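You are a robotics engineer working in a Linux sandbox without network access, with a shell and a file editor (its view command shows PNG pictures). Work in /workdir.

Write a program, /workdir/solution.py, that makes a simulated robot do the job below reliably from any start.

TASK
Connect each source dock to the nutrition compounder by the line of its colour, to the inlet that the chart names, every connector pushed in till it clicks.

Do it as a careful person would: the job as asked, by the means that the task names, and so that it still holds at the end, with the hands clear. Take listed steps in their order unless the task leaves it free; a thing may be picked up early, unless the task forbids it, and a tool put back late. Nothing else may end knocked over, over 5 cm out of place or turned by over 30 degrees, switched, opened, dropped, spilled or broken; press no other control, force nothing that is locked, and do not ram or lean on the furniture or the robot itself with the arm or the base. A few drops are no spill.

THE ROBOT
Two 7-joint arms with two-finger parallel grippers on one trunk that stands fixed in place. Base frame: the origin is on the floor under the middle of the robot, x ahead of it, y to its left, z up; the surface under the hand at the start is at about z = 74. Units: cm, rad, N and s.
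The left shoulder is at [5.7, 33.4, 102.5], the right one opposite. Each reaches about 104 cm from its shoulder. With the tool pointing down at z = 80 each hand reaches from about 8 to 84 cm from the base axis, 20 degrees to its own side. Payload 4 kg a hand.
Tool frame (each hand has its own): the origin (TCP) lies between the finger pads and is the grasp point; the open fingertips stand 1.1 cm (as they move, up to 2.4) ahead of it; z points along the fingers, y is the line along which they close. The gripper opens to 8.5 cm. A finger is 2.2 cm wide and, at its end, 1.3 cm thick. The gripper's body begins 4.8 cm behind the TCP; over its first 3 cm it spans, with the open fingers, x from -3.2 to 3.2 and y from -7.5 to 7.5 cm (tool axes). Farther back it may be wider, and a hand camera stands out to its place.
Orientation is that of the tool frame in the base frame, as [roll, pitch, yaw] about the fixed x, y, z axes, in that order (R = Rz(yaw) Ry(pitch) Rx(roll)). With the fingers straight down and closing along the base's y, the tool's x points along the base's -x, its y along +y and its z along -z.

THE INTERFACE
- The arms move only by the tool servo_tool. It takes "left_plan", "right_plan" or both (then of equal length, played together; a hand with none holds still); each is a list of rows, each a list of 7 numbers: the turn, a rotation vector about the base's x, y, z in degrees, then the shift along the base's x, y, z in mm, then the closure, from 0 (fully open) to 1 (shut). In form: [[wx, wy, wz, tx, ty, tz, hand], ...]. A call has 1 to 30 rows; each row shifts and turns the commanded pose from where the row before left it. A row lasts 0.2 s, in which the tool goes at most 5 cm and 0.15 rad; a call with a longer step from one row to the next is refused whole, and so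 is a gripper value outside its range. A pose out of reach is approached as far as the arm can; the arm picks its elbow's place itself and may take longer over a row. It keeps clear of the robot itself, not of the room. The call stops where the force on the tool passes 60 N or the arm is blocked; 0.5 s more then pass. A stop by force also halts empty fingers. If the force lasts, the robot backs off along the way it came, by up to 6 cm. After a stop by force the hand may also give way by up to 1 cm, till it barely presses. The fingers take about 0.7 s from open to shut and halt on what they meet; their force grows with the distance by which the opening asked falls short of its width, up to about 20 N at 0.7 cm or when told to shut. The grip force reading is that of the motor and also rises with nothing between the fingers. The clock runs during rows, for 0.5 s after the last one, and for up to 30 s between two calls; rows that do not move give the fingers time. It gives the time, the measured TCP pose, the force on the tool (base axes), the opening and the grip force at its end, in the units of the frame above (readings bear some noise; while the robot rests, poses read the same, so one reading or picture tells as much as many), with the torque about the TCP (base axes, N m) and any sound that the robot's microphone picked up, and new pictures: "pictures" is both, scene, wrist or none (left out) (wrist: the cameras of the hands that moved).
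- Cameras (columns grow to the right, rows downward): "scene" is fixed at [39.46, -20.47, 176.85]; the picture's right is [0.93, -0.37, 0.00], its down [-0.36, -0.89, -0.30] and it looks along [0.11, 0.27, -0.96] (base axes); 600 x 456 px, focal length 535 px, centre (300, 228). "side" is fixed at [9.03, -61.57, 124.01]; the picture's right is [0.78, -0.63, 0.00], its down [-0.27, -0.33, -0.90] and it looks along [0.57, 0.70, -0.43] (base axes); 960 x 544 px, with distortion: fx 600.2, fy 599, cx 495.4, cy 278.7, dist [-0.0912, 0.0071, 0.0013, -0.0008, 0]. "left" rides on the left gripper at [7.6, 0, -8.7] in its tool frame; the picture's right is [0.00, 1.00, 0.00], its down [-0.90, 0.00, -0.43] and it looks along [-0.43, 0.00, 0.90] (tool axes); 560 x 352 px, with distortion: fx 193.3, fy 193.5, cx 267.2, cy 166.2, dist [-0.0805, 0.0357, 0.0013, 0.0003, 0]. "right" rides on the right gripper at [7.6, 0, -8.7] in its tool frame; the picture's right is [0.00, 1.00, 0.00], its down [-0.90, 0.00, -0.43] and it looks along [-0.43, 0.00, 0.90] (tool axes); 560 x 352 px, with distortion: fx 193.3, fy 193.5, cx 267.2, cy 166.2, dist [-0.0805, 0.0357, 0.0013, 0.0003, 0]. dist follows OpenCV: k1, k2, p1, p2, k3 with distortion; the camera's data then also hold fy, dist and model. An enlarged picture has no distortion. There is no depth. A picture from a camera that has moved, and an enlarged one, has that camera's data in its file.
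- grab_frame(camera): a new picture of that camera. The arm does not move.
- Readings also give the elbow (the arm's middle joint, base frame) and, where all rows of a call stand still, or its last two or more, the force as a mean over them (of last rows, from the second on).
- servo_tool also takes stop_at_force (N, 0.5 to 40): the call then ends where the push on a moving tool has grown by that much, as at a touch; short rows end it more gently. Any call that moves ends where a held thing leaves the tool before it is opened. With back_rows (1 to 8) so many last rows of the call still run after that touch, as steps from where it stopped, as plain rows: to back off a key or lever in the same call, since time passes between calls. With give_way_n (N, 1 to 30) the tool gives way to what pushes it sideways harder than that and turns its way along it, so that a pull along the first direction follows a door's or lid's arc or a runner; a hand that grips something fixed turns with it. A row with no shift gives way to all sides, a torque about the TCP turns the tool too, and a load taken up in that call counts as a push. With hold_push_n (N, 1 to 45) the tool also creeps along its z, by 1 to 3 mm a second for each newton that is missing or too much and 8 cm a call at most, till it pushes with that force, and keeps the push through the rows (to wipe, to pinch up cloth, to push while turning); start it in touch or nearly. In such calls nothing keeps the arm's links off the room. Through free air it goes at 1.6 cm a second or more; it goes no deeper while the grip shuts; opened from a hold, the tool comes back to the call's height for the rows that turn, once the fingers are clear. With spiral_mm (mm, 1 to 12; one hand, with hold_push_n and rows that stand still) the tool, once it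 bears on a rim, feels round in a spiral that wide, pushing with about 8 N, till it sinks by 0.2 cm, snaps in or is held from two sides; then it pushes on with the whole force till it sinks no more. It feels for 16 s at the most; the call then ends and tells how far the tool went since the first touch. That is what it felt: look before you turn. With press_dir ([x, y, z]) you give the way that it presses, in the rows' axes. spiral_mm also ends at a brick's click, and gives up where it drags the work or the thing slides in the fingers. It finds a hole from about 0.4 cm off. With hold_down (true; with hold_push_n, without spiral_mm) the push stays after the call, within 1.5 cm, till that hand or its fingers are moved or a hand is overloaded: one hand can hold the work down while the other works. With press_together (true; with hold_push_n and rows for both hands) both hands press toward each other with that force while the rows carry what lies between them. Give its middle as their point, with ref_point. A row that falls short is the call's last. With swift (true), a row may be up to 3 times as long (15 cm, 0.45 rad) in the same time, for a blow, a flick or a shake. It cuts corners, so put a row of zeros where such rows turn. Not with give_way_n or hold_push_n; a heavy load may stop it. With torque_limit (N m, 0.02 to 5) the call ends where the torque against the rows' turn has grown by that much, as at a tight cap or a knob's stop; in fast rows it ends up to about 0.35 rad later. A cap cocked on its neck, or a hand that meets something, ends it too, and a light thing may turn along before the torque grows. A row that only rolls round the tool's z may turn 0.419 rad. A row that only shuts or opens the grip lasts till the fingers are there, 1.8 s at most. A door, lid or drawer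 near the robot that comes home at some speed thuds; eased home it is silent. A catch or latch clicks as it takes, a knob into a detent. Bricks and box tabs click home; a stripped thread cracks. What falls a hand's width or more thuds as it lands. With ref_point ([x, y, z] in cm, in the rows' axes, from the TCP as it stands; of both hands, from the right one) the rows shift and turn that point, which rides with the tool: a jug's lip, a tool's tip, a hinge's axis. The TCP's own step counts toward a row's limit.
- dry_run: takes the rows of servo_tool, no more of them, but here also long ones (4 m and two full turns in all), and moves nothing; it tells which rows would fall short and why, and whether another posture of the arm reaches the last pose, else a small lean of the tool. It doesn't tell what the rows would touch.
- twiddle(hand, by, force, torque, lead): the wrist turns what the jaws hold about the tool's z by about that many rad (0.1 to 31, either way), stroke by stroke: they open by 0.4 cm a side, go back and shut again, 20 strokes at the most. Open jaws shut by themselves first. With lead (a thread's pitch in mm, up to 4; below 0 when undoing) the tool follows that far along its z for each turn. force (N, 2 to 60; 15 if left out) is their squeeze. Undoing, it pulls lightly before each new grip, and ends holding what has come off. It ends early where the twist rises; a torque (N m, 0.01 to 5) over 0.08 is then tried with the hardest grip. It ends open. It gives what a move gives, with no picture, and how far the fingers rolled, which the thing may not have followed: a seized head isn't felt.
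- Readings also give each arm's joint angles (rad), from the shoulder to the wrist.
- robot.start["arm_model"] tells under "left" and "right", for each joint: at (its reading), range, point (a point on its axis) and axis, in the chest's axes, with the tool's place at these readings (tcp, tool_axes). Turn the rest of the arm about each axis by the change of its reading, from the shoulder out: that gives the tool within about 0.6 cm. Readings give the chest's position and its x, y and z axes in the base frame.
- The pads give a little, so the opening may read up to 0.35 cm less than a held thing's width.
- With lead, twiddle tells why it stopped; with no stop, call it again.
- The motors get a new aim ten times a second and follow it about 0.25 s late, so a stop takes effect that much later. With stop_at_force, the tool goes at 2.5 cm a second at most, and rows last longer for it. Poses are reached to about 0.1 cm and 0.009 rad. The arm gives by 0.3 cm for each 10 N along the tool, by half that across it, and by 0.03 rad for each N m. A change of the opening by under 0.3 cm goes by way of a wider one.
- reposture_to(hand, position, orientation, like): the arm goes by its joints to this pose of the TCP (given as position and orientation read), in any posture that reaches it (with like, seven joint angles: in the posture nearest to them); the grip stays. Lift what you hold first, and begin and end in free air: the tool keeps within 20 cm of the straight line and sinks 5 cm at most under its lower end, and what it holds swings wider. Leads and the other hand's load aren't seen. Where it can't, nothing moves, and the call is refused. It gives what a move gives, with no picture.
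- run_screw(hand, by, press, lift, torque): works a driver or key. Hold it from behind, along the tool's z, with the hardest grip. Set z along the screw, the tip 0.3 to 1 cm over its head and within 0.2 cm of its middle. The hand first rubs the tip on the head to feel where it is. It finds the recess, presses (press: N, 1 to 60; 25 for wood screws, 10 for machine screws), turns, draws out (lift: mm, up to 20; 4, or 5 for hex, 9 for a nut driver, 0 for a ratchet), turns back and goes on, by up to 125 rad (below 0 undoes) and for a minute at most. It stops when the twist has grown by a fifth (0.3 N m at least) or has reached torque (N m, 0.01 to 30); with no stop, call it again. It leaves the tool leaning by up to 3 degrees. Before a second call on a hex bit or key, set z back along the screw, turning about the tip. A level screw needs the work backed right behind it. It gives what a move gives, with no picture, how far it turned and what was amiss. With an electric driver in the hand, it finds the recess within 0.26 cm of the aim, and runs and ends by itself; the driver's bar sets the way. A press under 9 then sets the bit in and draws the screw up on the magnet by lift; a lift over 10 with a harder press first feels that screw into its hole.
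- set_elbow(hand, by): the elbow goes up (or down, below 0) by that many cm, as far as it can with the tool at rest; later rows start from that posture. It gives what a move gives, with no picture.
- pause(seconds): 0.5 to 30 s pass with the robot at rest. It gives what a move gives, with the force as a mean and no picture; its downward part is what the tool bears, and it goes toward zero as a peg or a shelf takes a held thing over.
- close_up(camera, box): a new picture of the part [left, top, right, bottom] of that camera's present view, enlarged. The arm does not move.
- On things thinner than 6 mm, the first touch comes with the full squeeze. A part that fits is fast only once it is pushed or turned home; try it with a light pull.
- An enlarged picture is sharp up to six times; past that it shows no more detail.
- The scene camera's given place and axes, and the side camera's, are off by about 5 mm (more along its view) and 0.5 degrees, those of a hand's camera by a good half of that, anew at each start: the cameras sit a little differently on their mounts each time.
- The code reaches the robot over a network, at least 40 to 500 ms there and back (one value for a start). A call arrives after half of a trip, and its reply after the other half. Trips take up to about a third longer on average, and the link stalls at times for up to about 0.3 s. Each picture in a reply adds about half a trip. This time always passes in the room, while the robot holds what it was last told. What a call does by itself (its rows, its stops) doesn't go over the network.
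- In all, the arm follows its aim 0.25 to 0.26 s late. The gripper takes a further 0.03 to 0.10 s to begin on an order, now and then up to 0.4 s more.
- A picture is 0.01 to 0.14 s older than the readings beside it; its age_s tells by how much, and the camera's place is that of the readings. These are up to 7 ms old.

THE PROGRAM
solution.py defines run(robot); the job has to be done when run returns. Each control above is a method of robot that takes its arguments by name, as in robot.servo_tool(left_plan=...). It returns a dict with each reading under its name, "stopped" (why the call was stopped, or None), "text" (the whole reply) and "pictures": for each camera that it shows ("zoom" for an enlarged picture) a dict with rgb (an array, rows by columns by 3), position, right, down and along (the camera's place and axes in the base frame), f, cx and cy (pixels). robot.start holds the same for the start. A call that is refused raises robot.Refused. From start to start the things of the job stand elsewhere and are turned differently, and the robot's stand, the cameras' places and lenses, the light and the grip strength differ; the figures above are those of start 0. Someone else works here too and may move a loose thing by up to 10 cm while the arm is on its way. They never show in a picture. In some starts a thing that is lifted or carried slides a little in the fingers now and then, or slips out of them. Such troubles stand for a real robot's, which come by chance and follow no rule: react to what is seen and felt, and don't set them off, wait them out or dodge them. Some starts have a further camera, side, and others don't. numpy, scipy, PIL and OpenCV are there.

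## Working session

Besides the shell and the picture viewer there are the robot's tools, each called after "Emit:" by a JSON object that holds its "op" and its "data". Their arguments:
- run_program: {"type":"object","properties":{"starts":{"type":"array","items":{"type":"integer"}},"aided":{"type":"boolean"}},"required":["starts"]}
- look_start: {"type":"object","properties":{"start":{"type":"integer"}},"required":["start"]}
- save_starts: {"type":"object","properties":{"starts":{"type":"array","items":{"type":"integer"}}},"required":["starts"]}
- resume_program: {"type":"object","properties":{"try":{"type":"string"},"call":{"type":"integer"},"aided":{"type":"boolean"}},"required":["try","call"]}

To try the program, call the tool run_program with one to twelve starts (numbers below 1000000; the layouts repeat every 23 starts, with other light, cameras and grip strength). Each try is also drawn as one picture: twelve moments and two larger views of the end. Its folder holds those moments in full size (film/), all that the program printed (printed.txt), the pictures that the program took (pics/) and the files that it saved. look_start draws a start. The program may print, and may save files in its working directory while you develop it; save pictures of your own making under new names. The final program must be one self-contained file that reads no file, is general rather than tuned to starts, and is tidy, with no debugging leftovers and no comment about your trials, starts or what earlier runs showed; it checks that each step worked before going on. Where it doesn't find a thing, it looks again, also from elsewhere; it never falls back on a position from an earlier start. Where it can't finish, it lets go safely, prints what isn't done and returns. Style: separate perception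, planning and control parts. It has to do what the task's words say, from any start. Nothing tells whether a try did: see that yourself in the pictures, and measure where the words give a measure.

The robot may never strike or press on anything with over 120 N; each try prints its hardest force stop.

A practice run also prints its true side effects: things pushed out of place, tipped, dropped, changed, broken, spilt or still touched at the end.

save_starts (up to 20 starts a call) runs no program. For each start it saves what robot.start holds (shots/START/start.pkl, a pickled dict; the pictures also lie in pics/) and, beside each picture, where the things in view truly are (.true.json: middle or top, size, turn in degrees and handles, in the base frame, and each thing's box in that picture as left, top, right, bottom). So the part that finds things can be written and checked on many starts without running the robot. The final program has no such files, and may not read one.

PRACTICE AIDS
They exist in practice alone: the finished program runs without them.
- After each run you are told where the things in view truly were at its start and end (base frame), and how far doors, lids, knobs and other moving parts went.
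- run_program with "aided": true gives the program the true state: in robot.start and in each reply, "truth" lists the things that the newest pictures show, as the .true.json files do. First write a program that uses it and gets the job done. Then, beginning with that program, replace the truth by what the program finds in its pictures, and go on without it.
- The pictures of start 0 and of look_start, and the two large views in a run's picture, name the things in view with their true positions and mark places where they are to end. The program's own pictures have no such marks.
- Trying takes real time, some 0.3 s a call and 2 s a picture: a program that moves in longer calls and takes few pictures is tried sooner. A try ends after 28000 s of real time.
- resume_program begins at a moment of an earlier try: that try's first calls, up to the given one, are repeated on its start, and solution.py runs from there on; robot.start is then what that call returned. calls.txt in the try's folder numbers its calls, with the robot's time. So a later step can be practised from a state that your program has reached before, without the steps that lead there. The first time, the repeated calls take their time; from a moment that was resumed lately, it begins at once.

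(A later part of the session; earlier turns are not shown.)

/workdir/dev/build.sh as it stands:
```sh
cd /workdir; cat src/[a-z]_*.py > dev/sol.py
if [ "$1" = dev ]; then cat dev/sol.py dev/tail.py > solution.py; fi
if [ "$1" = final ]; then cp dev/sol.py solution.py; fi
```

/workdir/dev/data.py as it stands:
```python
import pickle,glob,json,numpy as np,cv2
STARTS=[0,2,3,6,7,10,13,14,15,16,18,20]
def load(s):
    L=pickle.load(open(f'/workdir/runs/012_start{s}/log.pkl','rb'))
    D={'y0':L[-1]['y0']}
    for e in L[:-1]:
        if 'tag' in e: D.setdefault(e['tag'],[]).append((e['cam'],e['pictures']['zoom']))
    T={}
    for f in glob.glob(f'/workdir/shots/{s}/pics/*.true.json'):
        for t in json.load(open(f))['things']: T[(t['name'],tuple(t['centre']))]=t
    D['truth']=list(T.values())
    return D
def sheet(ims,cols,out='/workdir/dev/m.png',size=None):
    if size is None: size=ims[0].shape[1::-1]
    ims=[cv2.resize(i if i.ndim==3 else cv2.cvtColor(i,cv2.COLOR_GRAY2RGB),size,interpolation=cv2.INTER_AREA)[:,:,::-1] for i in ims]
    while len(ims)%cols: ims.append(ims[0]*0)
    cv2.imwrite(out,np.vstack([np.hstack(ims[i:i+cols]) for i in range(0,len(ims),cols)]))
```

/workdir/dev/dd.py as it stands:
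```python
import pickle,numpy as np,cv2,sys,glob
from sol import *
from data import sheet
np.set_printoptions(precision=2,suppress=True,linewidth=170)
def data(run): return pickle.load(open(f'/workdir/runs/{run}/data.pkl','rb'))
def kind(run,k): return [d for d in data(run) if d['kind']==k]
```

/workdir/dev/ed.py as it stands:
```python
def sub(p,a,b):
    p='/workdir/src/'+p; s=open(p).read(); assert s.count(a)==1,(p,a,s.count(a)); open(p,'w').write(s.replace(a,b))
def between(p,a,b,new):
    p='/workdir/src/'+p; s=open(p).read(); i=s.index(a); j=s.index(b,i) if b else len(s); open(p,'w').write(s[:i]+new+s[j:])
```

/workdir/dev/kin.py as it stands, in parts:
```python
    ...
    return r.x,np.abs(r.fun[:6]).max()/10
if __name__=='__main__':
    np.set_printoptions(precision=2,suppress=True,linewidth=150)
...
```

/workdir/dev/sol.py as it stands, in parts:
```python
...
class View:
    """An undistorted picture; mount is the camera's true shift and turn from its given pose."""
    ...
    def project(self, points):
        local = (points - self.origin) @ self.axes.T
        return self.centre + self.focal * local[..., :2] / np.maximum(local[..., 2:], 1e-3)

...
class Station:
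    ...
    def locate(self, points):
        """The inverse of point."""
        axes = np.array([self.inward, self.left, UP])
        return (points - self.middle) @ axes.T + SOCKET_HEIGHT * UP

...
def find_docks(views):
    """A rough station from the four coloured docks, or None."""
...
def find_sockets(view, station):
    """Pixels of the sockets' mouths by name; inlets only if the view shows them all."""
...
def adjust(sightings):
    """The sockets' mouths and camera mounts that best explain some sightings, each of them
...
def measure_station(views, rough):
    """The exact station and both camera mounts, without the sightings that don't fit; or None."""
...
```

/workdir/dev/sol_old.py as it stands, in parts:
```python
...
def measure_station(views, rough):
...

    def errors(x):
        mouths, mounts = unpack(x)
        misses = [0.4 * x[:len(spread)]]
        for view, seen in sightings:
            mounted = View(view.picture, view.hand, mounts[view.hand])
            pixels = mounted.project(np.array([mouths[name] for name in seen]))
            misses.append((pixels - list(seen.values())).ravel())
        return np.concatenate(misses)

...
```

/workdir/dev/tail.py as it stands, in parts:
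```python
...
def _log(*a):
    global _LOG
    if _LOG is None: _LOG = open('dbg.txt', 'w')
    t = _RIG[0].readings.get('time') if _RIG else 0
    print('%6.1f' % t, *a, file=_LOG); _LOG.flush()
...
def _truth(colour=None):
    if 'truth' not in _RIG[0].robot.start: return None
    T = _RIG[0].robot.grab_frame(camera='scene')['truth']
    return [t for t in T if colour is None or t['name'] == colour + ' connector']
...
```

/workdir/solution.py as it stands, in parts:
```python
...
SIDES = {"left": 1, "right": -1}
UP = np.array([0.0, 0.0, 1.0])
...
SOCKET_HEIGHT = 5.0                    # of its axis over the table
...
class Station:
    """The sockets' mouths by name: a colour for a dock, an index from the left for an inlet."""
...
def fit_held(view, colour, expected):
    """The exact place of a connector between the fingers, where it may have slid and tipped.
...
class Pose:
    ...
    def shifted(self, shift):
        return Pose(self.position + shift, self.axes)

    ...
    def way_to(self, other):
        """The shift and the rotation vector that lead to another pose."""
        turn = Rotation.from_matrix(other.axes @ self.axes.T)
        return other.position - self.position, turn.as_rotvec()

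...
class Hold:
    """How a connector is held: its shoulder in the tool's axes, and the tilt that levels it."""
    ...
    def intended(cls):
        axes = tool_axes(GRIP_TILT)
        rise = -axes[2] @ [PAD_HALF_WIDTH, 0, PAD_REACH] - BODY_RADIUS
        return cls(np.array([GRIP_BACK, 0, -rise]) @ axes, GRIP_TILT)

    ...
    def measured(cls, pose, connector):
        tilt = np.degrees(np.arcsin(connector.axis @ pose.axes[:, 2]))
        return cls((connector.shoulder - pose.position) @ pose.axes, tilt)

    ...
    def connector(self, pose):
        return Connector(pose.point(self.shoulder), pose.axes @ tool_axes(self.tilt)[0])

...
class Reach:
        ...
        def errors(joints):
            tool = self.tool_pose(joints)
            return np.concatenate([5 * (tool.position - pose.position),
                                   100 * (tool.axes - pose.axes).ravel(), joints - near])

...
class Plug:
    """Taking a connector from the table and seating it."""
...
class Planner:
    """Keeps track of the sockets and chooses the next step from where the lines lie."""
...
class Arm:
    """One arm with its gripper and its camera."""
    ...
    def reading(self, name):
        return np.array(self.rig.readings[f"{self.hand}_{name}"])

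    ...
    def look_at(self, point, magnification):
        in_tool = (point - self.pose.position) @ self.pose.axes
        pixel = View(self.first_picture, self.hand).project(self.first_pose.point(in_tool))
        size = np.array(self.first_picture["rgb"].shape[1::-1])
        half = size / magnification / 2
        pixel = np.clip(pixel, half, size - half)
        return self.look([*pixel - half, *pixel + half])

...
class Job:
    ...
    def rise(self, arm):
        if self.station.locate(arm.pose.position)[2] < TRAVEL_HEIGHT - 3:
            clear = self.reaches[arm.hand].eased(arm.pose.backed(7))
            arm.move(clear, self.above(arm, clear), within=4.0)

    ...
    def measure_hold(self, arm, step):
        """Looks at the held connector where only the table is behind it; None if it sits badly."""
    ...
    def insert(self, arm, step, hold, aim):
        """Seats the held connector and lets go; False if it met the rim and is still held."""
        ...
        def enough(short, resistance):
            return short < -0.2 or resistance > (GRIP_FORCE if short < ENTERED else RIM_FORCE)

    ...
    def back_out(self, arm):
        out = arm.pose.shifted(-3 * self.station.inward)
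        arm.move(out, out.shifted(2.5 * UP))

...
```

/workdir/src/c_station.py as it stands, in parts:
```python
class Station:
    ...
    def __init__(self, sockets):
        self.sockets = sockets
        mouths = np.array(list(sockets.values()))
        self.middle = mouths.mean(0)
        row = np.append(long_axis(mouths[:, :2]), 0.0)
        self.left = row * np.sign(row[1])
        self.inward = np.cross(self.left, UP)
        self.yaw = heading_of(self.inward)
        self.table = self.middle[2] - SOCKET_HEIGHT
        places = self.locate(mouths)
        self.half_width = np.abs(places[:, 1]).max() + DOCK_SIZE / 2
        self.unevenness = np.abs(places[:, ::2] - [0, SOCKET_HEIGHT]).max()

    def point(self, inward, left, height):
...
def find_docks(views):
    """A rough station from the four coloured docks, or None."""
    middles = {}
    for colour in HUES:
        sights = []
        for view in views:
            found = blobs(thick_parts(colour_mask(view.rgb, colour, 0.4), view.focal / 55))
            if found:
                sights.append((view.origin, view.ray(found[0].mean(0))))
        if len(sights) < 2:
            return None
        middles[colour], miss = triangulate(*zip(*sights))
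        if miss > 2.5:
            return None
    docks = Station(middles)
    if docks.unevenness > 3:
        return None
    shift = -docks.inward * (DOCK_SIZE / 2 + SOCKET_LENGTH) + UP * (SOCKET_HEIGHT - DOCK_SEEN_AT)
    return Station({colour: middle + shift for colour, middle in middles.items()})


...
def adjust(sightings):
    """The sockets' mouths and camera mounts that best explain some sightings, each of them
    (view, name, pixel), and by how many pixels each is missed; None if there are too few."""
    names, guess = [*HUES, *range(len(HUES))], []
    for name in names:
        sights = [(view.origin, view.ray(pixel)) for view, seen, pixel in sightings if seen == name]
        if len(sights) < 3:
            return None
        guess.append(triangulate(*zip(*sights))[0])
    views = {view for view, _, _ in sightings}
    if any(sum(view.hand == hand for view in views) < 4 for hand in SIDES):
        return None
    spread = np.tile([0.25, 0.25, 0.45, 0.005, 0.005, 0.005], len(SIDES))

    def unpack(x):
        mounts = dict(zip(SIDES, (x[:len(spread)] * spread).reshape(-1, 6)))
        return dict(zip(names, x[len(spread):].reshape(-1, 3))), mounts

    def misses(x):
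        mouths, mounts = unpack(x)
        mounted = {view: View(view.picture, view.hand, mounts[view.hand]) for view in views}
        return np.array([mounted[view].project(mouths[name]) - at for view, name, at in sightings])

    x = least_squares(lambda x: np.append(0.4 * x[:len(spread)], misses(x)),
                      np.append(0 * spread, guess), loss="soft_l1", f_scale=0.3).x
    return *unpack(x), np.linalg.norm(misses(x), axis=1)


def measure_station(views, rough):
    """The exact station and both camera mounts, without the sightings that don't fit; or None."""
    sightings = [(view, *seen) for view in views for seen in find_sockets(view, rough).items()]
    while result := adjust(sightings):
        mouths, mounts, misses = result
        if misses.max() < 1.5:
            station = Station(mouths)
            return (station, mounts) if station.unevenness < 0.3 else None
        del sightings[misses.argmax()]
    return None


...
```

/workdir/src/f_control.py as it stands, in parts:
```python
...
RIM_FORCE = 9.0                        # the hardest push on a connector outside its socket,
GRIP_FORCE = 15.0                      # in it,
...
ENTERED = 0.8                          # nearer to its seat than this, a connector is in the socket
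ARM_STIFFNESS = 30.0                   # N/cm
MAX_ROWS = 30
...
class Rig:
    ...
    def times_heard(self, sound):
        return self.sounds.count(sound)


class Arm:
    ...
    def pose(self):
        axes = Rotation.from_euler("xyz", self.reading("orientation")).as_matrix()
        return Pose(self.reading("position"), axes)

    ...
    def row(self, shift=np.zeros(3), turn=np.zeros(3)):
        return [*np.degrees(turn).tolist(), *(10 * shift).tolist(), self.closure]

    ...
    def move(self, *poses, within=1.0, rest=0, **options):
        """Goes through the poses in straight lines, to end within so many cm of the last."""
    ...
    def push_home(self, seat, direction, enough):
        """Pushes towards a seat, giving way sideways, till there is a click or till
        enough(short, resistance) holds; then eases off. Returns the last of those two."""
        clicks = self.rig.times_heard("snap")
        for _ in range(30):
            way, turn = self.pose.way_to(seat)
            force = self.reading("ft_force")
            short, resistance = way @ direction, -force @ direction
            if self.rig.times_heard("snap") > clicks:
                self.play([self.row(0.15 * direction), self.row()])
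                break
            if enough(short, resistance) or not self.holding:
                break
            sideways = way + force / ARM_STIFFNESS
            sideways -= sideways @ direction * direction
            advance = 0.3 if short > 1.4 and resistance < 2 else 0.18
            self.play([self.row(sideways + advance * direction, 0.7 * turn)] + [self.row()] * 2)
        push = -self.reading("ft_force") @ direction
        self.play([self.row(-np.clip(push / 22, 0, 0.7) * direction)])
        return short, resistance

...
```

```bash
cd /workdir/dev; cat > t34.py <<'E'
from dd import *
r=sys.argv[1]; ims=[]
for n in sys.argv[2:]:
    im=cv2.imread(f'/workdir/runs/{r}/pics/{int(n):03d}_zoom.png')[:,:,::-1].copy()
    cv2.putText(im,n,(5,25),0,.8,(255,255,255),2); ims.append(im)
sheet(ims,2,size=(640,402))
E
python3 t34.py 026_start199551 392 426 458 463 467 471
```

```text
(no output)
```

View /workdir/dev/m.png

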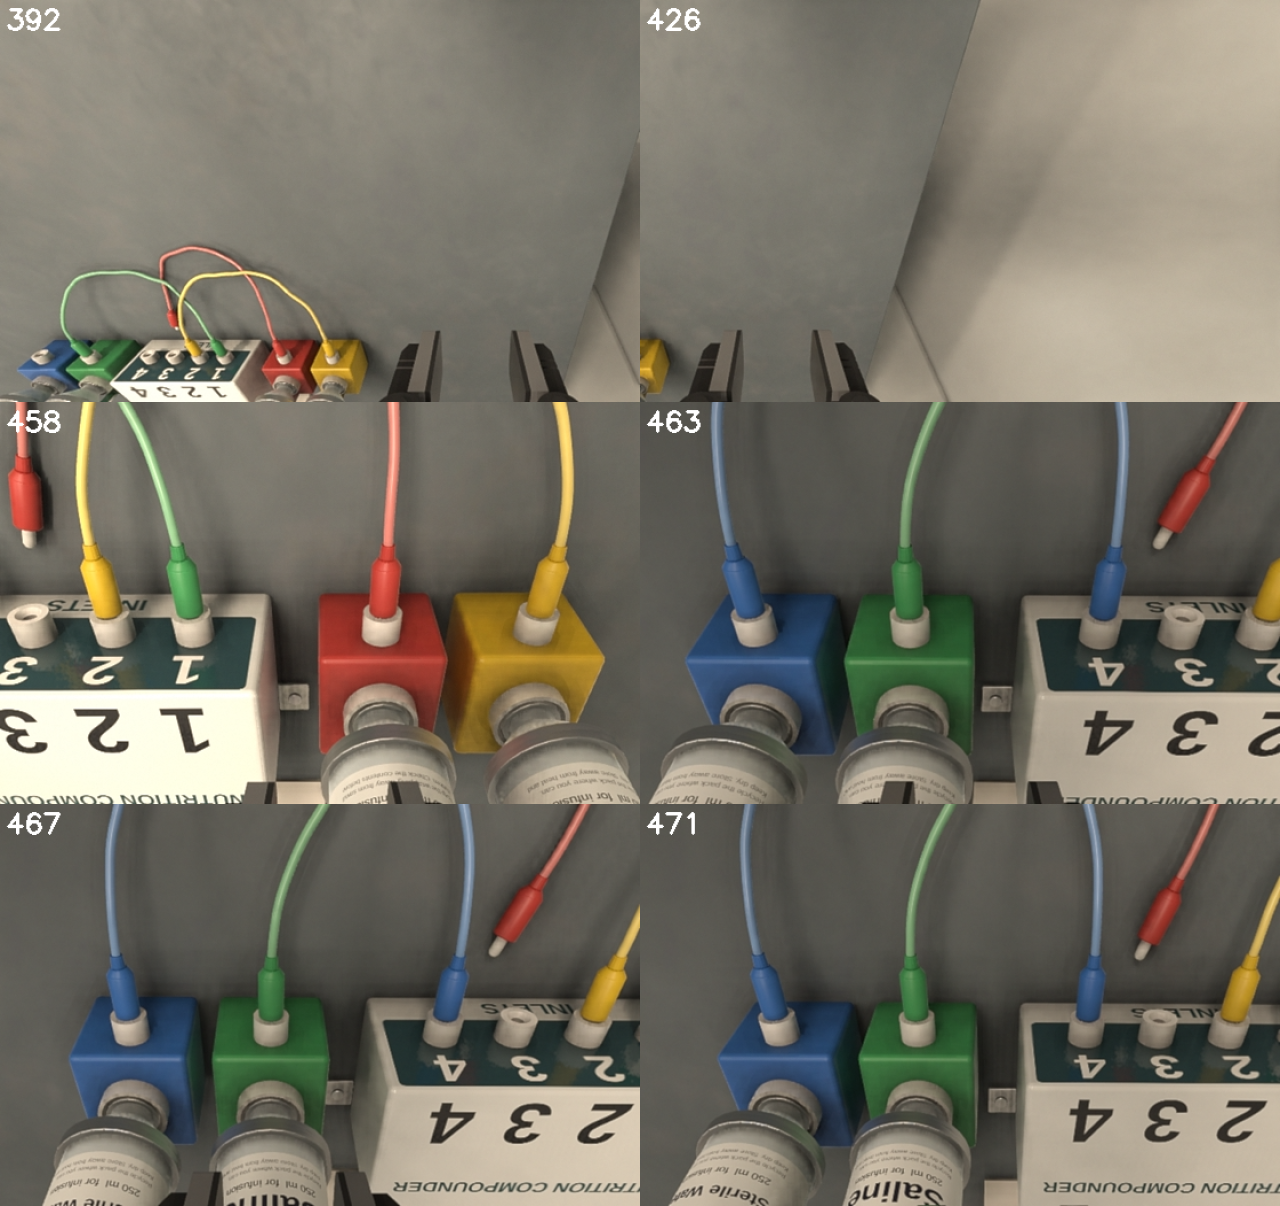

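```bash
cd /workdir/dev; python3 t34.py 026_start199551 157 165 211 246 281 315; awk '$2>262 && $2<345' ../runs/026_start199551/calls.txt | awk '{printf "%s:%s:%s ", $1, $2, substr($4,1,3)}'
```

```text
127:263.6:ser 128:263.8:clo 129:265.4:ser 130:266.1:ser 131:266.9:ser 132:268.5:ser 133:270.4:ser 134:271.9:ser 135:275.1:ser 136:275.2:clo 137:277.8:ser 138:278.6:ser 139:279.8:ser 140:280.9:ser 141:282.1:ser 142:283.2:ser 143:284.4:ser 144:285.6:ser 145:286.7:ser 146:287.9:ser 147:289.0:ser 148:290.2:ser 149:291.3:ser 150:292.5:ser 151:293.6:ser 152:294.5:ser 153:295.4:ser 154:296.4:ser 155:297.5:ser 156:298.6:ser 157:299.8:ser 158:301.0:ser 159:302.1:ser 160:303.3:ser 161:304.5:ser 162:305.6:ser 163:306.8:ser 164:307.9:ser 165:309.3:ser 166:310.4:ser 167:311.6:ser 168:312.8:ser 169:314.0:ser 170:315.1:ser 171:316.3:ser 172:317.5:ser 173:318.2:ser 174:319.9:ser 175:322.1:ser 176:323.7:rep 177:327.6:rep 178:327.6:clo 179:327.7:clo 180:327.8:clo 181:327.8:clo 182:335.2:rep 183:337.0:ser 184:337.0:clo 185:338.6:ser 186:339.4:ser 187:340.9:ser 188:341.9:ser 189:343.4:ser 
```

View /workdir/dev/m.png

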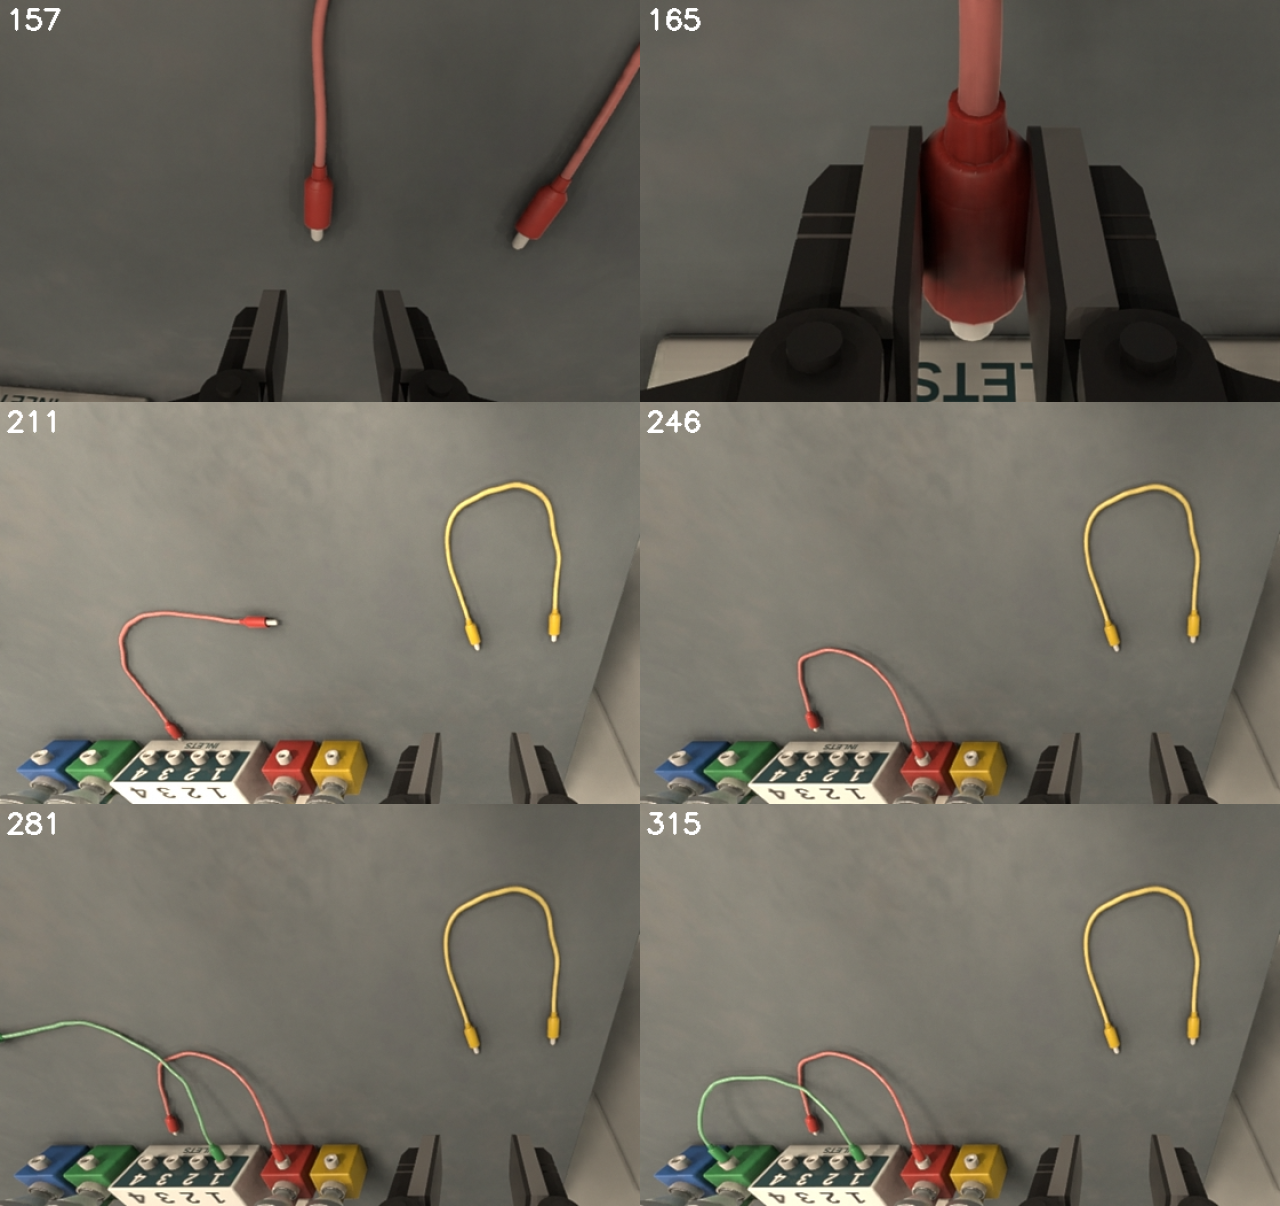

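Emit:
{"op": "save_starts", "data": {"starts": [199551]}}

```text
shots/199551: start.pkl, pics/000_scene.true.json, pics/000_right.true.json, pics/000_left.true.json, pics/000_side.true.json
```

```bash
cd /workdir/dev; cat > t35.py <<'E'
from dd import *
import json
r='026_start199551'
def pic(n):
    p=json.load(open(f'/workdir/runs/{r}/pics/{n:03d}_zoom.json')); p['rgb']=cv2.imread(f'/workdir/runs/{r}/pics/{n:03d}_zoom.png')[:,:,::-1].copy(); return p
st=find_docks([View(pic(4),'left'),View(pic(5),'right')])
V=[View(pic(n),'left') for n in (15,17,20,22,24)]+[View(pic(n),'right') for n in (34,36,38,41,43)]
st,m=measure_station(V,st)
for k,v in st.sockets.items(): print(k,v.round(3))
print({h:x.round(4).tolist() for h,x in m.items()})
print(pic(165)['position'],pic(165)['right'])
pickle.dump((st.sockets,m),open('cal199551.pkl','wb'))
E
python3 t35.py; ls ../shots/199551
```

```text
red [70.79  7.1  79.  ]
yellow [70.75 15.59 79.04]
green [ 70.95 -27.09  78.89]
blue [ 71.   -35.67  78.87]
0 [70.86 -3.32 78.94]
1 [70.89 -7.73 78.93]
2 [ 70.91 -12.16  78.91]
3 [ 70.97 -16.6   78.89]
{'left': [-0.2414, 0.0621, -0.1858, 0.0013, -0.0013, -0.005], 'right': [-0.2342, 0.054, -0.2099, -0.0043, -0.0023, 0.0004]}
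[45.71, -11.47, 89.18] [-0.0069, 1.0, 0.002]
pics
start.pkl
```

```bash
cd /workdir; cp solution.py dev/final_026.py; sh dev/build.sh dev; python3 - <<'E'
import pickle,numpy as np
S,m=pickle.load(open('/workdir/dev/cal199551.pkl','rb'))
st=pickle.load(open('/workdir/shots/199551/start.pkl','rb'))
am={h:{k:np.array(v).tolist() for k,v in st['arm_model'][h].items()} for h in ('left','right')}
open('/workdir/solution.py','a').write(f'''
def _run(robot):
    robot.start['arm_model'] = {am!r}
    robot.start['pictures'] = {{h: robot.grab_frame(camera=h)['pictures'][h] for h in SIDES}}
    for k, v in robot.pause(seconds=0.5).items():
        if k != 'pictures': robot.start.setdefault(k, v)
    job = Job(robot)
    job.station = Station({{k: np.array(v) for k, v in {({k:v.tolist() for k,v in S.items()})!r}.items()}})
    for h, x in {({h:x.tolist() for h,x in m.items()})!r}.items(): job.arms[h].mount = np.array(x)
    job.planner = Planner(job.station, dict(yellow=1, red=2, green=0, blue=3), job.reaches)
    arm = min(job.arms.values(), key=lambda a: a.reading('opening')); arm.closure = 1.0
    step = Plug('red', arm.hand, None, None, 2)
    play = Arm.play
    def p(self, rows, **o):
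        r = play(self, rows, **o)
        T = _truth('red')
        if T:
            t = max(T, key=lambda t: t['centre'][2]); _log('TRUE', np.array(t['centre']), t['yaw'], t['tilt'])
        return r
    Arm.play = p
    expected = Hold.intended().connector(arm.pose)
    view = arm.look_at(expected.middle - 0.5 * expected.axis, 4.5)
    hold = Hold.measured(arm.pose, fit_held(view, 'red', expected))
    try: job.insert(arm, step, hold, np.zeros(3))
    except Setback as s: print(s)
    job.rise(arm)
''')
E
```

```text
(no output)
```

Emit:
{"op": "resume_program", "data": {"try": "026_start199551", "call": 135, "aided": true}}

```text
start 199551: the program ran to its end; ended at 296 s after 42 calls; force stops 0; side effects: none; picture: runs/028_start199551/film.png
truly, at the start (base frame, cm): yellow line middle [56.3, -20.5, 74.3]; yellow connector middle [67.3, -14.5, 74.7], turned -97.0 degrees; yellow connector middle [67.9, -26.9, 74.7], turned -89.0 degrees; red line middle [53.3, 19.1, 74.3]; red connector middle [60.7, 30.1, 74.7], turned -65.0 degrees; red connector middle [66.5, 17.4, 74.7], turned -65.0 degrees; green line middle [55.1, -19.1, 74.5]; green connector middle [70.8, -22.2, 74.7], turned -122.0 degrees; green connector middle [50.6, -33.7, 74.7], turned -168.0 degrees; blue line middle [54.6, -1.6, 74.3]; blue connector middle [65.4, 6.1, 74.7], turned -87.0 degrees; blue connector middle [66.3, -7.9, 74.7], turned -87.0 degrees; amino acid bottle middle [76.3, 15.5, 87.9], turned -90.0 degrees; glucose bottle middle [76.3, 7.0, 87.9], turned -90.0 degrees; sterile water bottle middle [76.2, -35.5, 87.9], turned -90.0 degrees; saline bottle middle [76.2, -27.0, 87.9], turned -90.0 degrees
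truly, at the end (base frame, cm): yellow line middle [38.4, 43.6, 74.3]; yellow connector middle [48.8, 51.4, 74.8], turned -84.0 degrees; yellow connector middle [50.2, 40.0, 74.8], turned -74.0 degrees; red line middle [53.0, -5.7, 75.4]; red connector middle [46.9, 11.9, 74.8], turned -1.0 degrees; red connector middle [70.1, -12.2, 78.9], turned -90.0 degrees; green line middle [39.6, -39.9, 74.3]; green connector middle [49.5, -31.4, 74.8], turned -84.0 degrees; green connector middle [51.9, -45.3, 74.8], turned -82.0 degrees; blue line middle [35.9, -63.6, 74.3]; blue connector middle [48.2, -61.6, 74.8], turned -116.0 degrees; blue connector middle [45.1, -72.2, 74.8], turned -99.0 degrees; saline bottle middle [76.2, -27.0, 87.9], turned -90.0 degrees; glucose bottle middle [76.3, 7.0, 87.9], turned -90.0 degrees; sterile water bottle middle [76.2, -35.5, 87.9], turned -90.0 degrees; amino acid bottle middle [76.3, 15.5, 87.9], turned -90.0 degrees
```

```bash
cd /workdir; sed 's/ q \[[^]]*\]//' runs/028_start199551/dbg.txt | cut -c1-150
```

```text
 270.5   #1 zoom {'camera': 'right', 'box': [205, 159, 329, 237]}
 270.5 HELD red met 0.72 moved [0.06 0.   0.02] pitch -0.2 ERR [-0.23  0.01  0.04] yaw 0.1 pitch -0.2 true 1
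 274.3   #2 servo r 6 [66.68, -12.13, 80.39] F [-0.2, -0.5, 0.4] o 1.47  
 274.3 TRUE [ 68.3 -12.1  78.5] -90.0 91
 275.1   #3 servo r 1 [66.51, -12.25, 80.89] F [0.2, 0.5, 0.8] o 1.47  
 275.1 TRUE [ 68.1 -12.2  79. ] -90.0 91
 276.1   #4 servo r 1 [66.66, -12.14, 80.6] F [0.8, -0.1, -0.4] o 1.47  
 276.1 TRUE [ 68.2 -12.1  78.7] -90.0 91
 277.3   #5 servo r 3 [66.88, -12.21, 80.78] F [-0.7, -0.3, -0.1] o 1.47  
 277.3 TRUE [ 68.5 -12.2  78.9] -90.0 91
 278.6   #6 servo r 3 [67.2, -12.22, 80.7] F [0.2, -0.4, 0.4] o 1.47  
 278.6 TRUE [ 68.8 -12.2  78.8] -90.0 91
 279.8   #7 servo r 3 [67.36, -12.13, 80.74] F [0.2, -0.3, 0.2] o 1.47  
 279.8 TRUE [ 68.9 -12.2  78.9] -90.0 91
 281.1   #8 servo r 3 [67.53, -12.21, 80.77] F [-1.7, -0.1, 1.2] o 1.47  
 281.1 TRUE [ 69.1 -12.2  78.9] -90.0 92
 282.3   #9 servo r 3 [67.64, -12.22, 80.79] F [-4.4, -1.2, 1.3] o 1.47  
 282.3 TRUE [ 69.2 -12.2  78.9] -90.0 92
 283.5   #10 servo r 3 [67.87, -12.2, 80.78] F [-3.5, -2.2, 1.6] o 1.47  
 283.5 TRUE [ 69.5 -12.2  78.9] -90.0 92
 284.8   #11 servo r 3 [67.95, -12.23, 80.79] F [-5.3, -0.7, 2.2] o 1.47  
 284.8 TRUE [ 69.5 -12.2  78.9] -90.0 92
 286.0   #12 servo r 3 [68.01, -12.18, 80.81] F [-7.1, -1.4, 3.1] o 1.47  
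 286.0 TRUE [ 69.6 -12.2  78.9] -90.0 92
 287.3   #13 servo r 3 [68.13, -12.21, 80.75] F [-8.8, -2.8, 4.1] o 1.47  
 287.3 TRUE [ 69.7 -12.2  78.9] -90.0 94
 288.5   #14 servo r 3 [68.18, -12.21, 80.68] F [-11.5, -2.0, 3.1] o 1.47  
 288.5 TRUE [ 69.7 -12.2  78.8] -90.0 95
 289.7   #15 servo r 3 [68.21, -12.22, 80.7] F [-13.2, -1.9, 1.4] o 1.47  
 289.7 TRUE [ 69.8 -12.2  78.8] -90.0 95
 290.9   #16 servo r 3 [68.5, -12.23, 80.7] F [-9.9, -1.1, 1.9] o 1.47  snap
 290.9 TRUE [ 70.1 -12.2  78.8] -90.0 96
 292.0   #17 servo r 2 [68.52, -12.24, 80.71] F [-12.6, -1.5, 2.2] o 1.47  
 292.0 TRUE [ 70.1 -12.2  78.8] -89.0 95
 292.9   #18 servo r 1 [68.5, -12.24, 80.74] F [0.4, 0.5, -1.4] o 1.47  
 292.9 TRUE [ 70.1 -12.2  78.9] -90.0 94
 292.9 PUSH [0.09 9.91] snaps 1 grip 29.9 left to go [ 0.09  0.07 -0.04]
 293.9   #19 servo r 1 [68.52, -12.25, 80.78] F [0.1, -0.4, 0.3] o 2.76  
 293.9 TRUE [ 70.1 -12.2  78.9] -90.0 94
 296.3   #20 servo r 8 [50.98, -12.52, 103.89] F [-0.4, 0.0, -0.5] o 2.76  
 296.3 TRUE [ 70.1 -12.2  78.9] -90.0 94
```

```bash
cd /workdir/dev; cat > t36.py <<'E'
from dd import *
import json,os,re
from multiprocessing import Pool
def pic(f):
    p=json.load(open(f[:-4]+'.json')); p['rgb']=cv2.imread(f)[:,:,::-1].copy(); return p
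def job(r):
    F=sorted(glob.glob(f'{r}/pics/*_zoom.png'))[:18]; P=[pic(f) for f in F]
    st=find_docks([View(P[0],'left'),View(P[1],'right')])
    if st is None: return None
    S=[p for p in P[2:] if p['position'][2]<92][:10]
    V=[View(p,'left' if i<5 else 'right') for i,p in enumerate(S)]
    out=[]
    for v in V:
        for n,px in find_sockets(v,st).items(): out.append((V.index(v),n,px))
    return r,[({k:x for k,x in v.picture.items() if k!='rgb'},v.hand) for v in V],out
if __name__=='__main__':
    R=sorted(glob.glob('/workdir/runs/02[2-6]_start*'))
    res=[x for x in Pool(4).map(job,R) if x]
    pickle.dump(res,open('sight2.pkl','wb')); print(len(res))
E
python3 t36.py; cat > t37.py <<'E'
from dd import *
res=pickle.load(open('sight2.pkl','rb'))
Y={'yellow':25.5,'red':17,0:6.6,1:2.2,2:-2.2,3:-6.6,'green':-17,'blue':-25.5}
def errs(m):
    y0=round(np.mean([m[k][1]-Y[k] for k in Y])/5)*5
    return np.array([m[k]-[71,y0+Y[k],79] for k in Y])
def sights(views,out):
    V=[View(*v) for v in views]; return [(V[i],n,px) for i,n,px in out]
if __name__=='__main__':
  for r,views,out in res:
    m,mounts,miss=adjust(sights(views,out)); e=errs(m)
    print(r[-15:].rjust(15),len(out),'rms %.2f max %.2f'%(np.sqrt(np.mean(miss**2)),miss.max()),'mean',e.mean(0),'ends',e[0],e[-1])
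E
python3 t37.py
```

```text
29
ns/022_start100 52 rms 0.22 max 0.51 mean [ 0.01 -0.02  0.04] ends [ 0.03 -0.14  0.12] [ 0.01  0.08 -0.01]
ns/022_start101 52 rms 0.25 max 0.97 mean [-0.01 -0.09  0.01] ends [-0.19 -0.04  0.07] [ 0.03 -0.1   0.04]
ns/022_start102 53 rms 0.22 max 0.57 mean [0.01 0.04 0.07] ends [ 0.05 -0.04  0.13] [-0.1   0.05  0.05]
ns/022_start103 49 rms 0.14 max 0.31 mean [-0.02  0.01  0.01] ends [ 0.02 -0.06  0.07] [-0.02  0.08 -0.03]
ns/022_start104 48 rms 0.18 max 0.49 mean [-0.05  0.05  0.01] ends [-0.03  0.08  0.13] [-0.12  0.02 -0.03]
ns/022_start105 48 rms 0.14 max 0.45 mean [-0.05 -0.04  0.04] ends [-0.18 -0.04  0.07] [ 0.08 -0.05  0.06]
uns/023_start30 48 rms 0.18 max 0.33 mean [-0.08 -0.04 -0.01] ends [-0.18  0.02  0.08] [-0.01 -0.18 -0.06]
uns/023_start47 48 rms 0.15 max 0.43 mean [-0.03 -0.01  0.05] ends [ 0.01 -0.06  0.14] [-0.08  0.01 -0.01]
uns/024_start11 53 rms 0.16 max 0.37 mean [-0.03  0.02  0.01] ends [-0.12  0.1   0.07] [ 0.05 -0.07 -0.02]
uns/024_start19 52 rms 0.12 max 0.25 mean [-0.06 -0.04 -0.01] ends [-0.03  0.1   0.04] [-0.12 -0.16  0.  ]
runs/024_start3 53 rms 0.21 max 0.60 mean [-0.02 -0.02  0.11] ends [-0.03 -0.19  0.18] [0.02 0.13 0.06]
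uns/024_start30 48 rms 0.14 max 0.29 mean [-0.12 -0.03 -0.01] ends [-0.14  0.06  0.08] [-0.   -0.15 -0.11]
uns/024_start47 48 rms 0.11 max 0.24 mean [-0.06  0.    0.01] ends [-0.06 -0.01  0.13] [-0.1  -0.02 -0.06]
uns/024_start56 53 rms 0.16 max 0.27 mean [-0.08  0.02  0.06] ends [-0.02 -0.03  0.02] [-0.12  0.18  0.1 ]
uns/025_start19 52 rms 0.21 max 0.47 mean [-0.01 -0.01  0.01] ends [0.02 0.05 0.04] [-0.08 -0.05 -0.01]
runs/025_start3 53 rms 0.17 max 0.37 mean [-0.07 -0.    0.08] ends [-0.1  -0.16  0.12] [0.03 0.15 0.03]
uns/025_start47 52 rms 0.14 max 0.29 mean [-0.02  0.02  0.03] ends [0.01 0.02 0.15] [-0.11  0.02 -0.04]
026_start108672 53 rms 0.28 max 0.76 mean [-0.05  0.04 -0.01] ends [0.02 0.13 0.03] [-0.09 -0.09 -0.04]
026_start191205 49 rms 0.22 max 0.67 mean [-0.1  -0.03 -0.03] ends [ 0.03  0.05 -0.14] [-0.17 -0.03  0.08]
026_start199551 53 rms 0.23 max 0.45 mean [-0.11  0.01 -0.07] ends [-0.25  0.09  0.04] [-0.01 -0.17 -0.13]
026_start209410 45 rms 0.17 max 0.44 mean [-0.06  0.    0.02] ends [-0.14  0.09  0.01] [ 0.01 -0.02  0.05]
026_start240796 48 rms 0.19 max 0.41 mean [-0.05 -0.03  0.04] ends [-0.02 -0.04  0.07] [ 0.06 -0.05  0.01]
026_start274687 52 rms 0.23 max 0.55 mean [-0.04 -0.   -0.  ] ends [-0.    0.02  0.05] [-0.1  -0.01  0.01]
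s/026_start2920 52 rms 0.26 max 0.56 mean [-0.03 -0.04  0.03] ends [-0.04 -0.11  0.01] [0.06 0.13 0.07]
026_start587249 45 rms 0.28 max 0.53 mean [-0.07  0.05 -0.04] ends [0.04 0.14 0.03] [-0.16 -0.01 -0.06]
026_start670738 53 rms 0.22 max 0.54 mean [-0.08 -0.04  0.07] ends [-0.08 -0.16  0.13] [-0.    0.09  0.02]
s/026_start8239 49 rms 0.16 max 0.43 mean [-0.04 -0.01  0.07] ends [-0.04 -0.07  0.13] [-0.    0.05  0.  ]
026_start930929 48 rms 0.16 max 0.38 mean [-0.1  -0.04  0.03] ends [-0.11  0.03  0.07] [-0.06 -0.1  -0.01]
026_start931648 53 rms 0.32 max 0.70 mean [-0.05 -0.09  0.03] ends [-0.1  -0.08  0.01] [ 0.03 -0.04  0.05]
```

```bash
cd /workdir/dev; cat > t38.py <<'E'
from t37 import *
def adj(sightings,mode,w=0.4,sp=(0.25,0.25,0.45,.005,.005,.005)):
    names=list(Y); m0,_,_=adjust(sightings); guess=np.array([m0[n] for n in names])
    views={v for v,_,_ in sightings}; spread=np.tile(sp,2)
    def unpack(x): return dict(zip(names,x[12:].reshape(-1,3))),dict(zip(SIDES,(x[:12]*spread).reshape(-1,6)))
    def misses(x):
        mouths,mounts=unpack(x); M={v:View(v.picture,v.hand,mounts[v.hand]) for v in views}
        return np.array([M[v].project(mouths[n])-at for v,n,at in sightings])
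    def prior(x):
        m=unpack(x)[0]; st=Station(m); P=st.locate(np.array(list(m.values()))); r=[]
        if 'l' in mode: r+=list(20*(P[:,2]-5))
        if 's' in mode: r+=list(20*P[:,0])
        if 'r' in mode: r+=list(20*(P[:,1]-list(Y.values())))
        return np.array(r)
    x=least_squares(lambda x: np.concatenate([w*x[:12],misses(x).ravel(),prior(x)]),np.append(0*spread,guess),loss='soft_l1',f_scale=.3).x
    return *unpack(x),np.linalg.norm(misses(x),axis=1)
def one(a):
    (r,views,out),mode=a; m,mo,miss=adj(sights(views,out),mode); return errs(m),np.sqrt(np.mean(miss**2))
from multiprocessing import Pool
for mode in ('','l','ls','lsr'):
    R=Pool(4).map(one,[(x,mode) for x in res]); E=np.array([r[0] for r in R])
    print(mode.ljust(4),'mean',E.mean((0,1)).round(3),'sd',E.std((0,1)).round(3)*10,'mm; max',np.abs(E-E.mean((0,1))).max((0,1)),'px',np.mean([r[1] for r in R]).round(3), '199551:',E[19][4])
    if mode in('','ls'): print('  per socket z',E[:,:,2].mean(0),'y',E[:,:,1].mean(0))
E
time python3 t38.py
```

```text
     mean [-0.05 -0.01  0.02] sd [0.6  0.66 0.53] mm; max [0.2  0.19 0.16] px 0.193 199551: [-0.09  0.04 -0.09]
  per socket z [0.07 0.05 0.02 0.02 0.01 0.01 0.   0.  ] y [-0.01 -0.01 -0.01 -0.01 -0.01 -0.01 -0.01 -0.01]
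l    mean [-0.05 -0.02  0.02] sd [0.57 0.64 0.36] mm; max [0.16 0.19 0.09] px 0.204 199551: [-0.11  0.   -0.06]
ls   mean [-0.04 -0.02  0.03] sd [0.52 0.64 0.36] mm; max [0.16 0.19 0.1 ] px 0.21 199551: [-0.1  -0.   -0.06]
  per socket z [0.03 0.02 0.02 0.02 0.02 0.02 0.02 0.03] y [-0.02 -0.02 -0.03 -0.03 -0.02 -0.02 -0.01  0.  ]
lsr  mean [-0.04 -0.02  0.02] sd [0.51 0.33 0.22] mm; max [0.15 0.08 0.05] px 0.242 199551: [-0.1  -0.   -0.01]
real	1m42.695s
user	3m18.955s
sys	0m0.683s
```

```bash
cd /workdir/dev; python3 - <<'E'
from ed import *
sub('c_station.py','''    x = least_squares(lambda x: np.append(0.4 * x[:len(spread)], misses(x)),
                      np.append(0 * spread, guess), loss="soft_l1", f_scale=0.3).x
''','''    def errors(x):
        off_the_row = Station(unpack(x)[0]).off_the_row
        return np.concatenate([0.4 * x[:len(spread)], 20 * off_the_row.ravel(), misses(x).ravel()])

    x = least_squares(errors, np.append(0 * spread, guess), loss="soft_l1", f_scale=0.3).x
''')
sub('c_station.py','''        self.unevenness = np.abs(places[:, ::2] - [0, SOCKET_HEIGHT]).max()
''','''        self.off_the_row = places[:, ::2] - [0, SOCKET_HEIGHT]
''')
sub('c_station.py','''    if docks.unevenness > 3:''','''    if np.abs(docks.off_the_row).max() > 3:''')
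sub('c_station.py','''(station, mounts) if station.unevenness < 0.3 else None''','''(station, mounts) if np.abs(station.off_the_row).max() < 0.2 else None''')
sub('c_station.py','''    """The sockets' mouths and camera mounts that best explain some sightings, each of them
    (view, name, pixel), and by how many pixels each is missed; None if there are too few."""''','''    """The level row of sockets and the camera mounts that best explain some sightings, each of
    them (view, name, pixel), and by how many pixels each is missed; None if there are too few."""''')
sub('f_control.py','''            sideways = way + force / ARM_STIFFNESS
''','''            sideways = force / ARM_STIFFNESS + (way if resistance < 2 else 0)
''')
sub('f_control.py','ARM_STIFFNESS = 30.0 ','ARM_STIFFNESS = 35.0 ')
sub('f_control.py','''"""Pushes towards a seat, giving way sideways, till there is a click or till
''','''"""Pushes towards a seat, letting the socket guide the hand, till there is a click or till
''')
E
sh build.sh; cat > t39.py <<'E'
from t37 import *
import time
for r,views,out in res[::4]+[res[19]]:
    t=time.process_time(); m,mounts,miss=adjust(sights(views,out)); e=errs(m); print(r[-12:],'%.1fs'%(time.process_time()-t),np.abs(e).max(0),miss.max().round(2),np.abs(Station(m).off_the_row).max().round(3))
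E
python3 t39.py
cat > mkres.py <<'E'
import pickle,numpy as np,sys
S,m=pickle.load(open('/workdir/dev/cal199551.pkl','rb'))
st=pickle.load(open('/workdir/shots/199551/start.pkl','rb'))
am={h:{k:np.array(v).tolist() for k,v in st['arm_model'][h].items()} for h in ('left','right')}
open('/workdir/solution.py','a').write(f'''
def _setup(robot):
    robot.start['arm_model'] = {am!r}
    robot.start['pictures'] = {{h: robot.grab_frame(camera=h)['pictures'][h] for h in SIDES}}
    for k, v in robot.pause(seconds=0.5).items():
        if k != 'pictures': robot.start.setdefault(k, v)
    job = Job(robot)
    job.station = Station({{k: np.array(v) for k, v in {({k:v.tolist() for k,v in S.items()})!r}.items()}})
    for h, x in {({h:x.tolist() for h,x in m.items()})!r}.items(): job.arms[h].mount = np.array(x)
    job.planner = Planner(job.station, dict(yellow=1, red=2, green=0, blue=3), job.reaches)
    arm = min(job.arms.values(), key=lambda a: a.reading('opening')); arm.closure = 1.0
    return job, arm, Plug('red', arm.hand, None, None, 2)
''')
E
cat > exp1.py <<'E'
import inspect, textwrap
_src = open('solution.py').read() if False else None
def _push(self, seat, direction, enough, new):
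    clicks = self.rig.times_heard("snap"); F = []
    for _ in range(30):
        way, turn = self.pose.way_to(seat); force = self.reading("ft_force"); F.append(force)
        short, resistance = way @ direction, -force @ direction
        if self.rig.times_heard("snap") > clicks:
            self.play([self.row(0.15 * direction), self.row()]); break
        if enough(short, resistance) or not self.holding: break
        sideways = force / 35 + (way if resistance < 2 else 0) if new else way + force / 30
        sideways -= sideways @ direction * direction
        advance = 0.3 if short > 1.4 and resistance < 2 else 0.18
        self.play([self.row(sideways + advance * direction, 0.7 * turn)] + [self.row()] * 2)
    push = -self.reading("ft_force") @ direction
    self.play([self.row(-np.clip(push / 22, 0, 0.7) * direction)])
    return short, np.array(F), self.rig.times_heard("snap") > clicks
def _run(robot):
    job, arm, step = _setup(robot); st = job.station
    for aim in _AIMS:
      for new in (1, 0):
        hold = job.measure_hold(arm, step)
        if hold is None: _log('RES bad hold'); return
        seat = hold.pose(st.sockets[2] + [0, aim[0], aim[1]], st.yaw)
        arm.move(seat.shifted(-3 * st.inward + 2.5 * UP), seat.shifted(-2 * st.inward), within=0.15)
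        short, F, ok = _push(arm, seat, st.inward, lambda s, r: s < -0.2 or r > (GRIP_FORCE if s < ENTERED else RIM_FORCE), new)
        t = max(_truth('red'), key=lambda t: t['centre'][2])
        _log('RES', aim, 'new' if new else 'old', 'CLICK' if ok else 'none ', 'short %.2f peak %.1f' % (short, -F[:, 0].min()), 'side', np.abs(F[:, 1:]).max(0), 'tilt %.0f' % hold.tilt, t['centre'], t['tilt'])
        job.back_out(arm)
_AIMS = [(0, 0.12), (0, 0), (0, 0.3), (0, -0.1), (0.2, 0.12), (-0.2, 0.12), (0, 0.4), (0, -0.2), (0.3, 0.12)]
E
cd ..; sh dev/build.sh dev; python3 dev/mkres.py; cat dev/exp1.py >> solution.py
```

```text
022_start100 0.6s [0.06 0.15 0.05] 0.49 0.007
022_start104 0.5s [0.13 0.07 0.01] 0.73 0.008
/024_start11 0.7s [0.09 0.11 0.02] 0.41 0.005
/024_start47 0.5s [0.1  0.04 0.02] 0.38 0.008
/025_start47 0.7s [0.12 0.03 0.04] 0.51 0.007
_start209410 0.8s [0.13 0.09 0.02] 0.48 0.003
_start587249 0.8s [0.18 0.14 0.04] 0.63 0.007
_start931648 1.0s [0.12 0.1  0.03] 0.67 0.004
_start199551 0.4s [0.2  0.16 0.07] 0.55 0.006
```

Emit:
{"op": "resume_program", "data": {"try": "026_start199551", "call": 135, "aided": true}}

```text
start 199551: the program crashed; ended at 318 s after 45 calls; force stops 0; side effects: none; picture: runs/029_start199551/film.png
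truly, at the start (base frame, cm): yellow line middle [56.3, -20.5, 74.3]; yellow connector middle [67.3, -14.5, 74.7], turned -97.0 degrees; yellow connector middle [67.9, -26.9, 74.7], turned -89.0 degrees; red line middle [53.3, 19.1, 74.3]; red connector middle [60.7, 30.1, 74.7], turned -65.0 degrees; red connector middle [66.5, 17.4, 74.7], turned -65.0 degrees; green line middle [55.1, -19.1, 74.5]; green connector middle [70.8, -22.2, 74.7], turned -122.0 degrees; green connector middle [50.6, -33.7, 74.7], turned -168.0 degrees; blue line middle [54.6, -1.6, 74.3]; blue connector middle [65.4, 6.1, 74.7], turned -87.0 degrees; blue connector middle [66.3, -7.9, 74.7], turned -87.0 degrees; amino acid bottle middle [76.3, 15.5, 87.9], turned -90.0 degrees; glucose bottle middle [76.3, 7.0, 87.9], turned -90.0 degrees; sterile water bottle middle [76.2, -35.5, 87.9], turned -90.0 degrees; saline bottle middle [76.2, -27.0, 87.9], turned -90.0 degrees
truly, at the end (base frame, cm): yellow line middle [38.4, 43.6, 74.3]; yellow connector middle [48.8, 51.4, 74.8], turned -84.0 degrees; yellow connector middle [50.2, 40.0, 74.8], turned -74.0 degrees; red line middle [53.1, -6.6, 75.4]; red connector middle [48.4, 10.8, 74.8], turned -7.0 degrees; red connector middle [69.9, -12.2, 78.9], turned -89.0 degrees; green line middle [39.6, -39.9, 74.3]; green connector middle [49.5, -31.4, 74.8], turned -84.0 degrees; green connector middle [51.9, -45.3, 74.8], turned -82.0 degrees; blue line middle [35.9, -63.6, 74.3]; blue connector middle [48.2, -61.6, 74.8], turned -116.0 degrees; blue connector middle [45.1, -72.2, 74.8], turned -99.0 degrees; saline bottle middle [76.2, -27.0, 87.9], turned -90.0 degrees; glucose bottle middle [76.3, 7.0, 87.9], turned -90.0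 degrees; sterile water bottle middle [76.2, -35.5, 87.9], turned -90.0 degrees; amino acid bottle middle [76.3, 15.5, 87.9], turned -90.0 degrees
Traceback (most recent call last):
  File "solution.py", line 1727, in run
    try: _run(robot)
         ~~~~^^^^^^^
  File "solution.py", line 1771, in _run
    job.back_out(arm)
    ~~~~~~~~~~~~^^^^^
  File "solution.py", line 1605, in back_out
    arm.move(out, out.shifted(2.5 * UP))
    ~~~~~~~~^^^^^^^^^^^^^^^^^^^^^^^^^^^^
  File "solution.py", line 1187, in move
    raise Setback(f"the {self.hand} hand was stopped: {stopped or 'it lost its hold'}")
<run_path>.Setback: the right hand was stopped: stopped in row 4 (right hand): the held thing left the tool; the commanded pose is now the measured one
```

```bash
cd /workdir; grep -E "RES|SETB|Error" $(ls -d runs/0*_start199551 | tail -1)/dbg.txt | cut -c1-150
```

```text
 293.0 RES (0, 0.12) new CLICK short 0.06 peak 11.6 side [3.8 2.1] tilt 18 [70.1, -12.2, 78.8] 95
 316.9 RES (0, 0.12) old CLICK short 0.09 peak 12.9 side [2.7 1.9] tilt 19 [70.1, -12.2, 78.9] 94
 318.1 SETBACK the right hand was stopped: stopped in row 4 (right hand): the held thing left the tool; the commanded pose is now the measured one
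```

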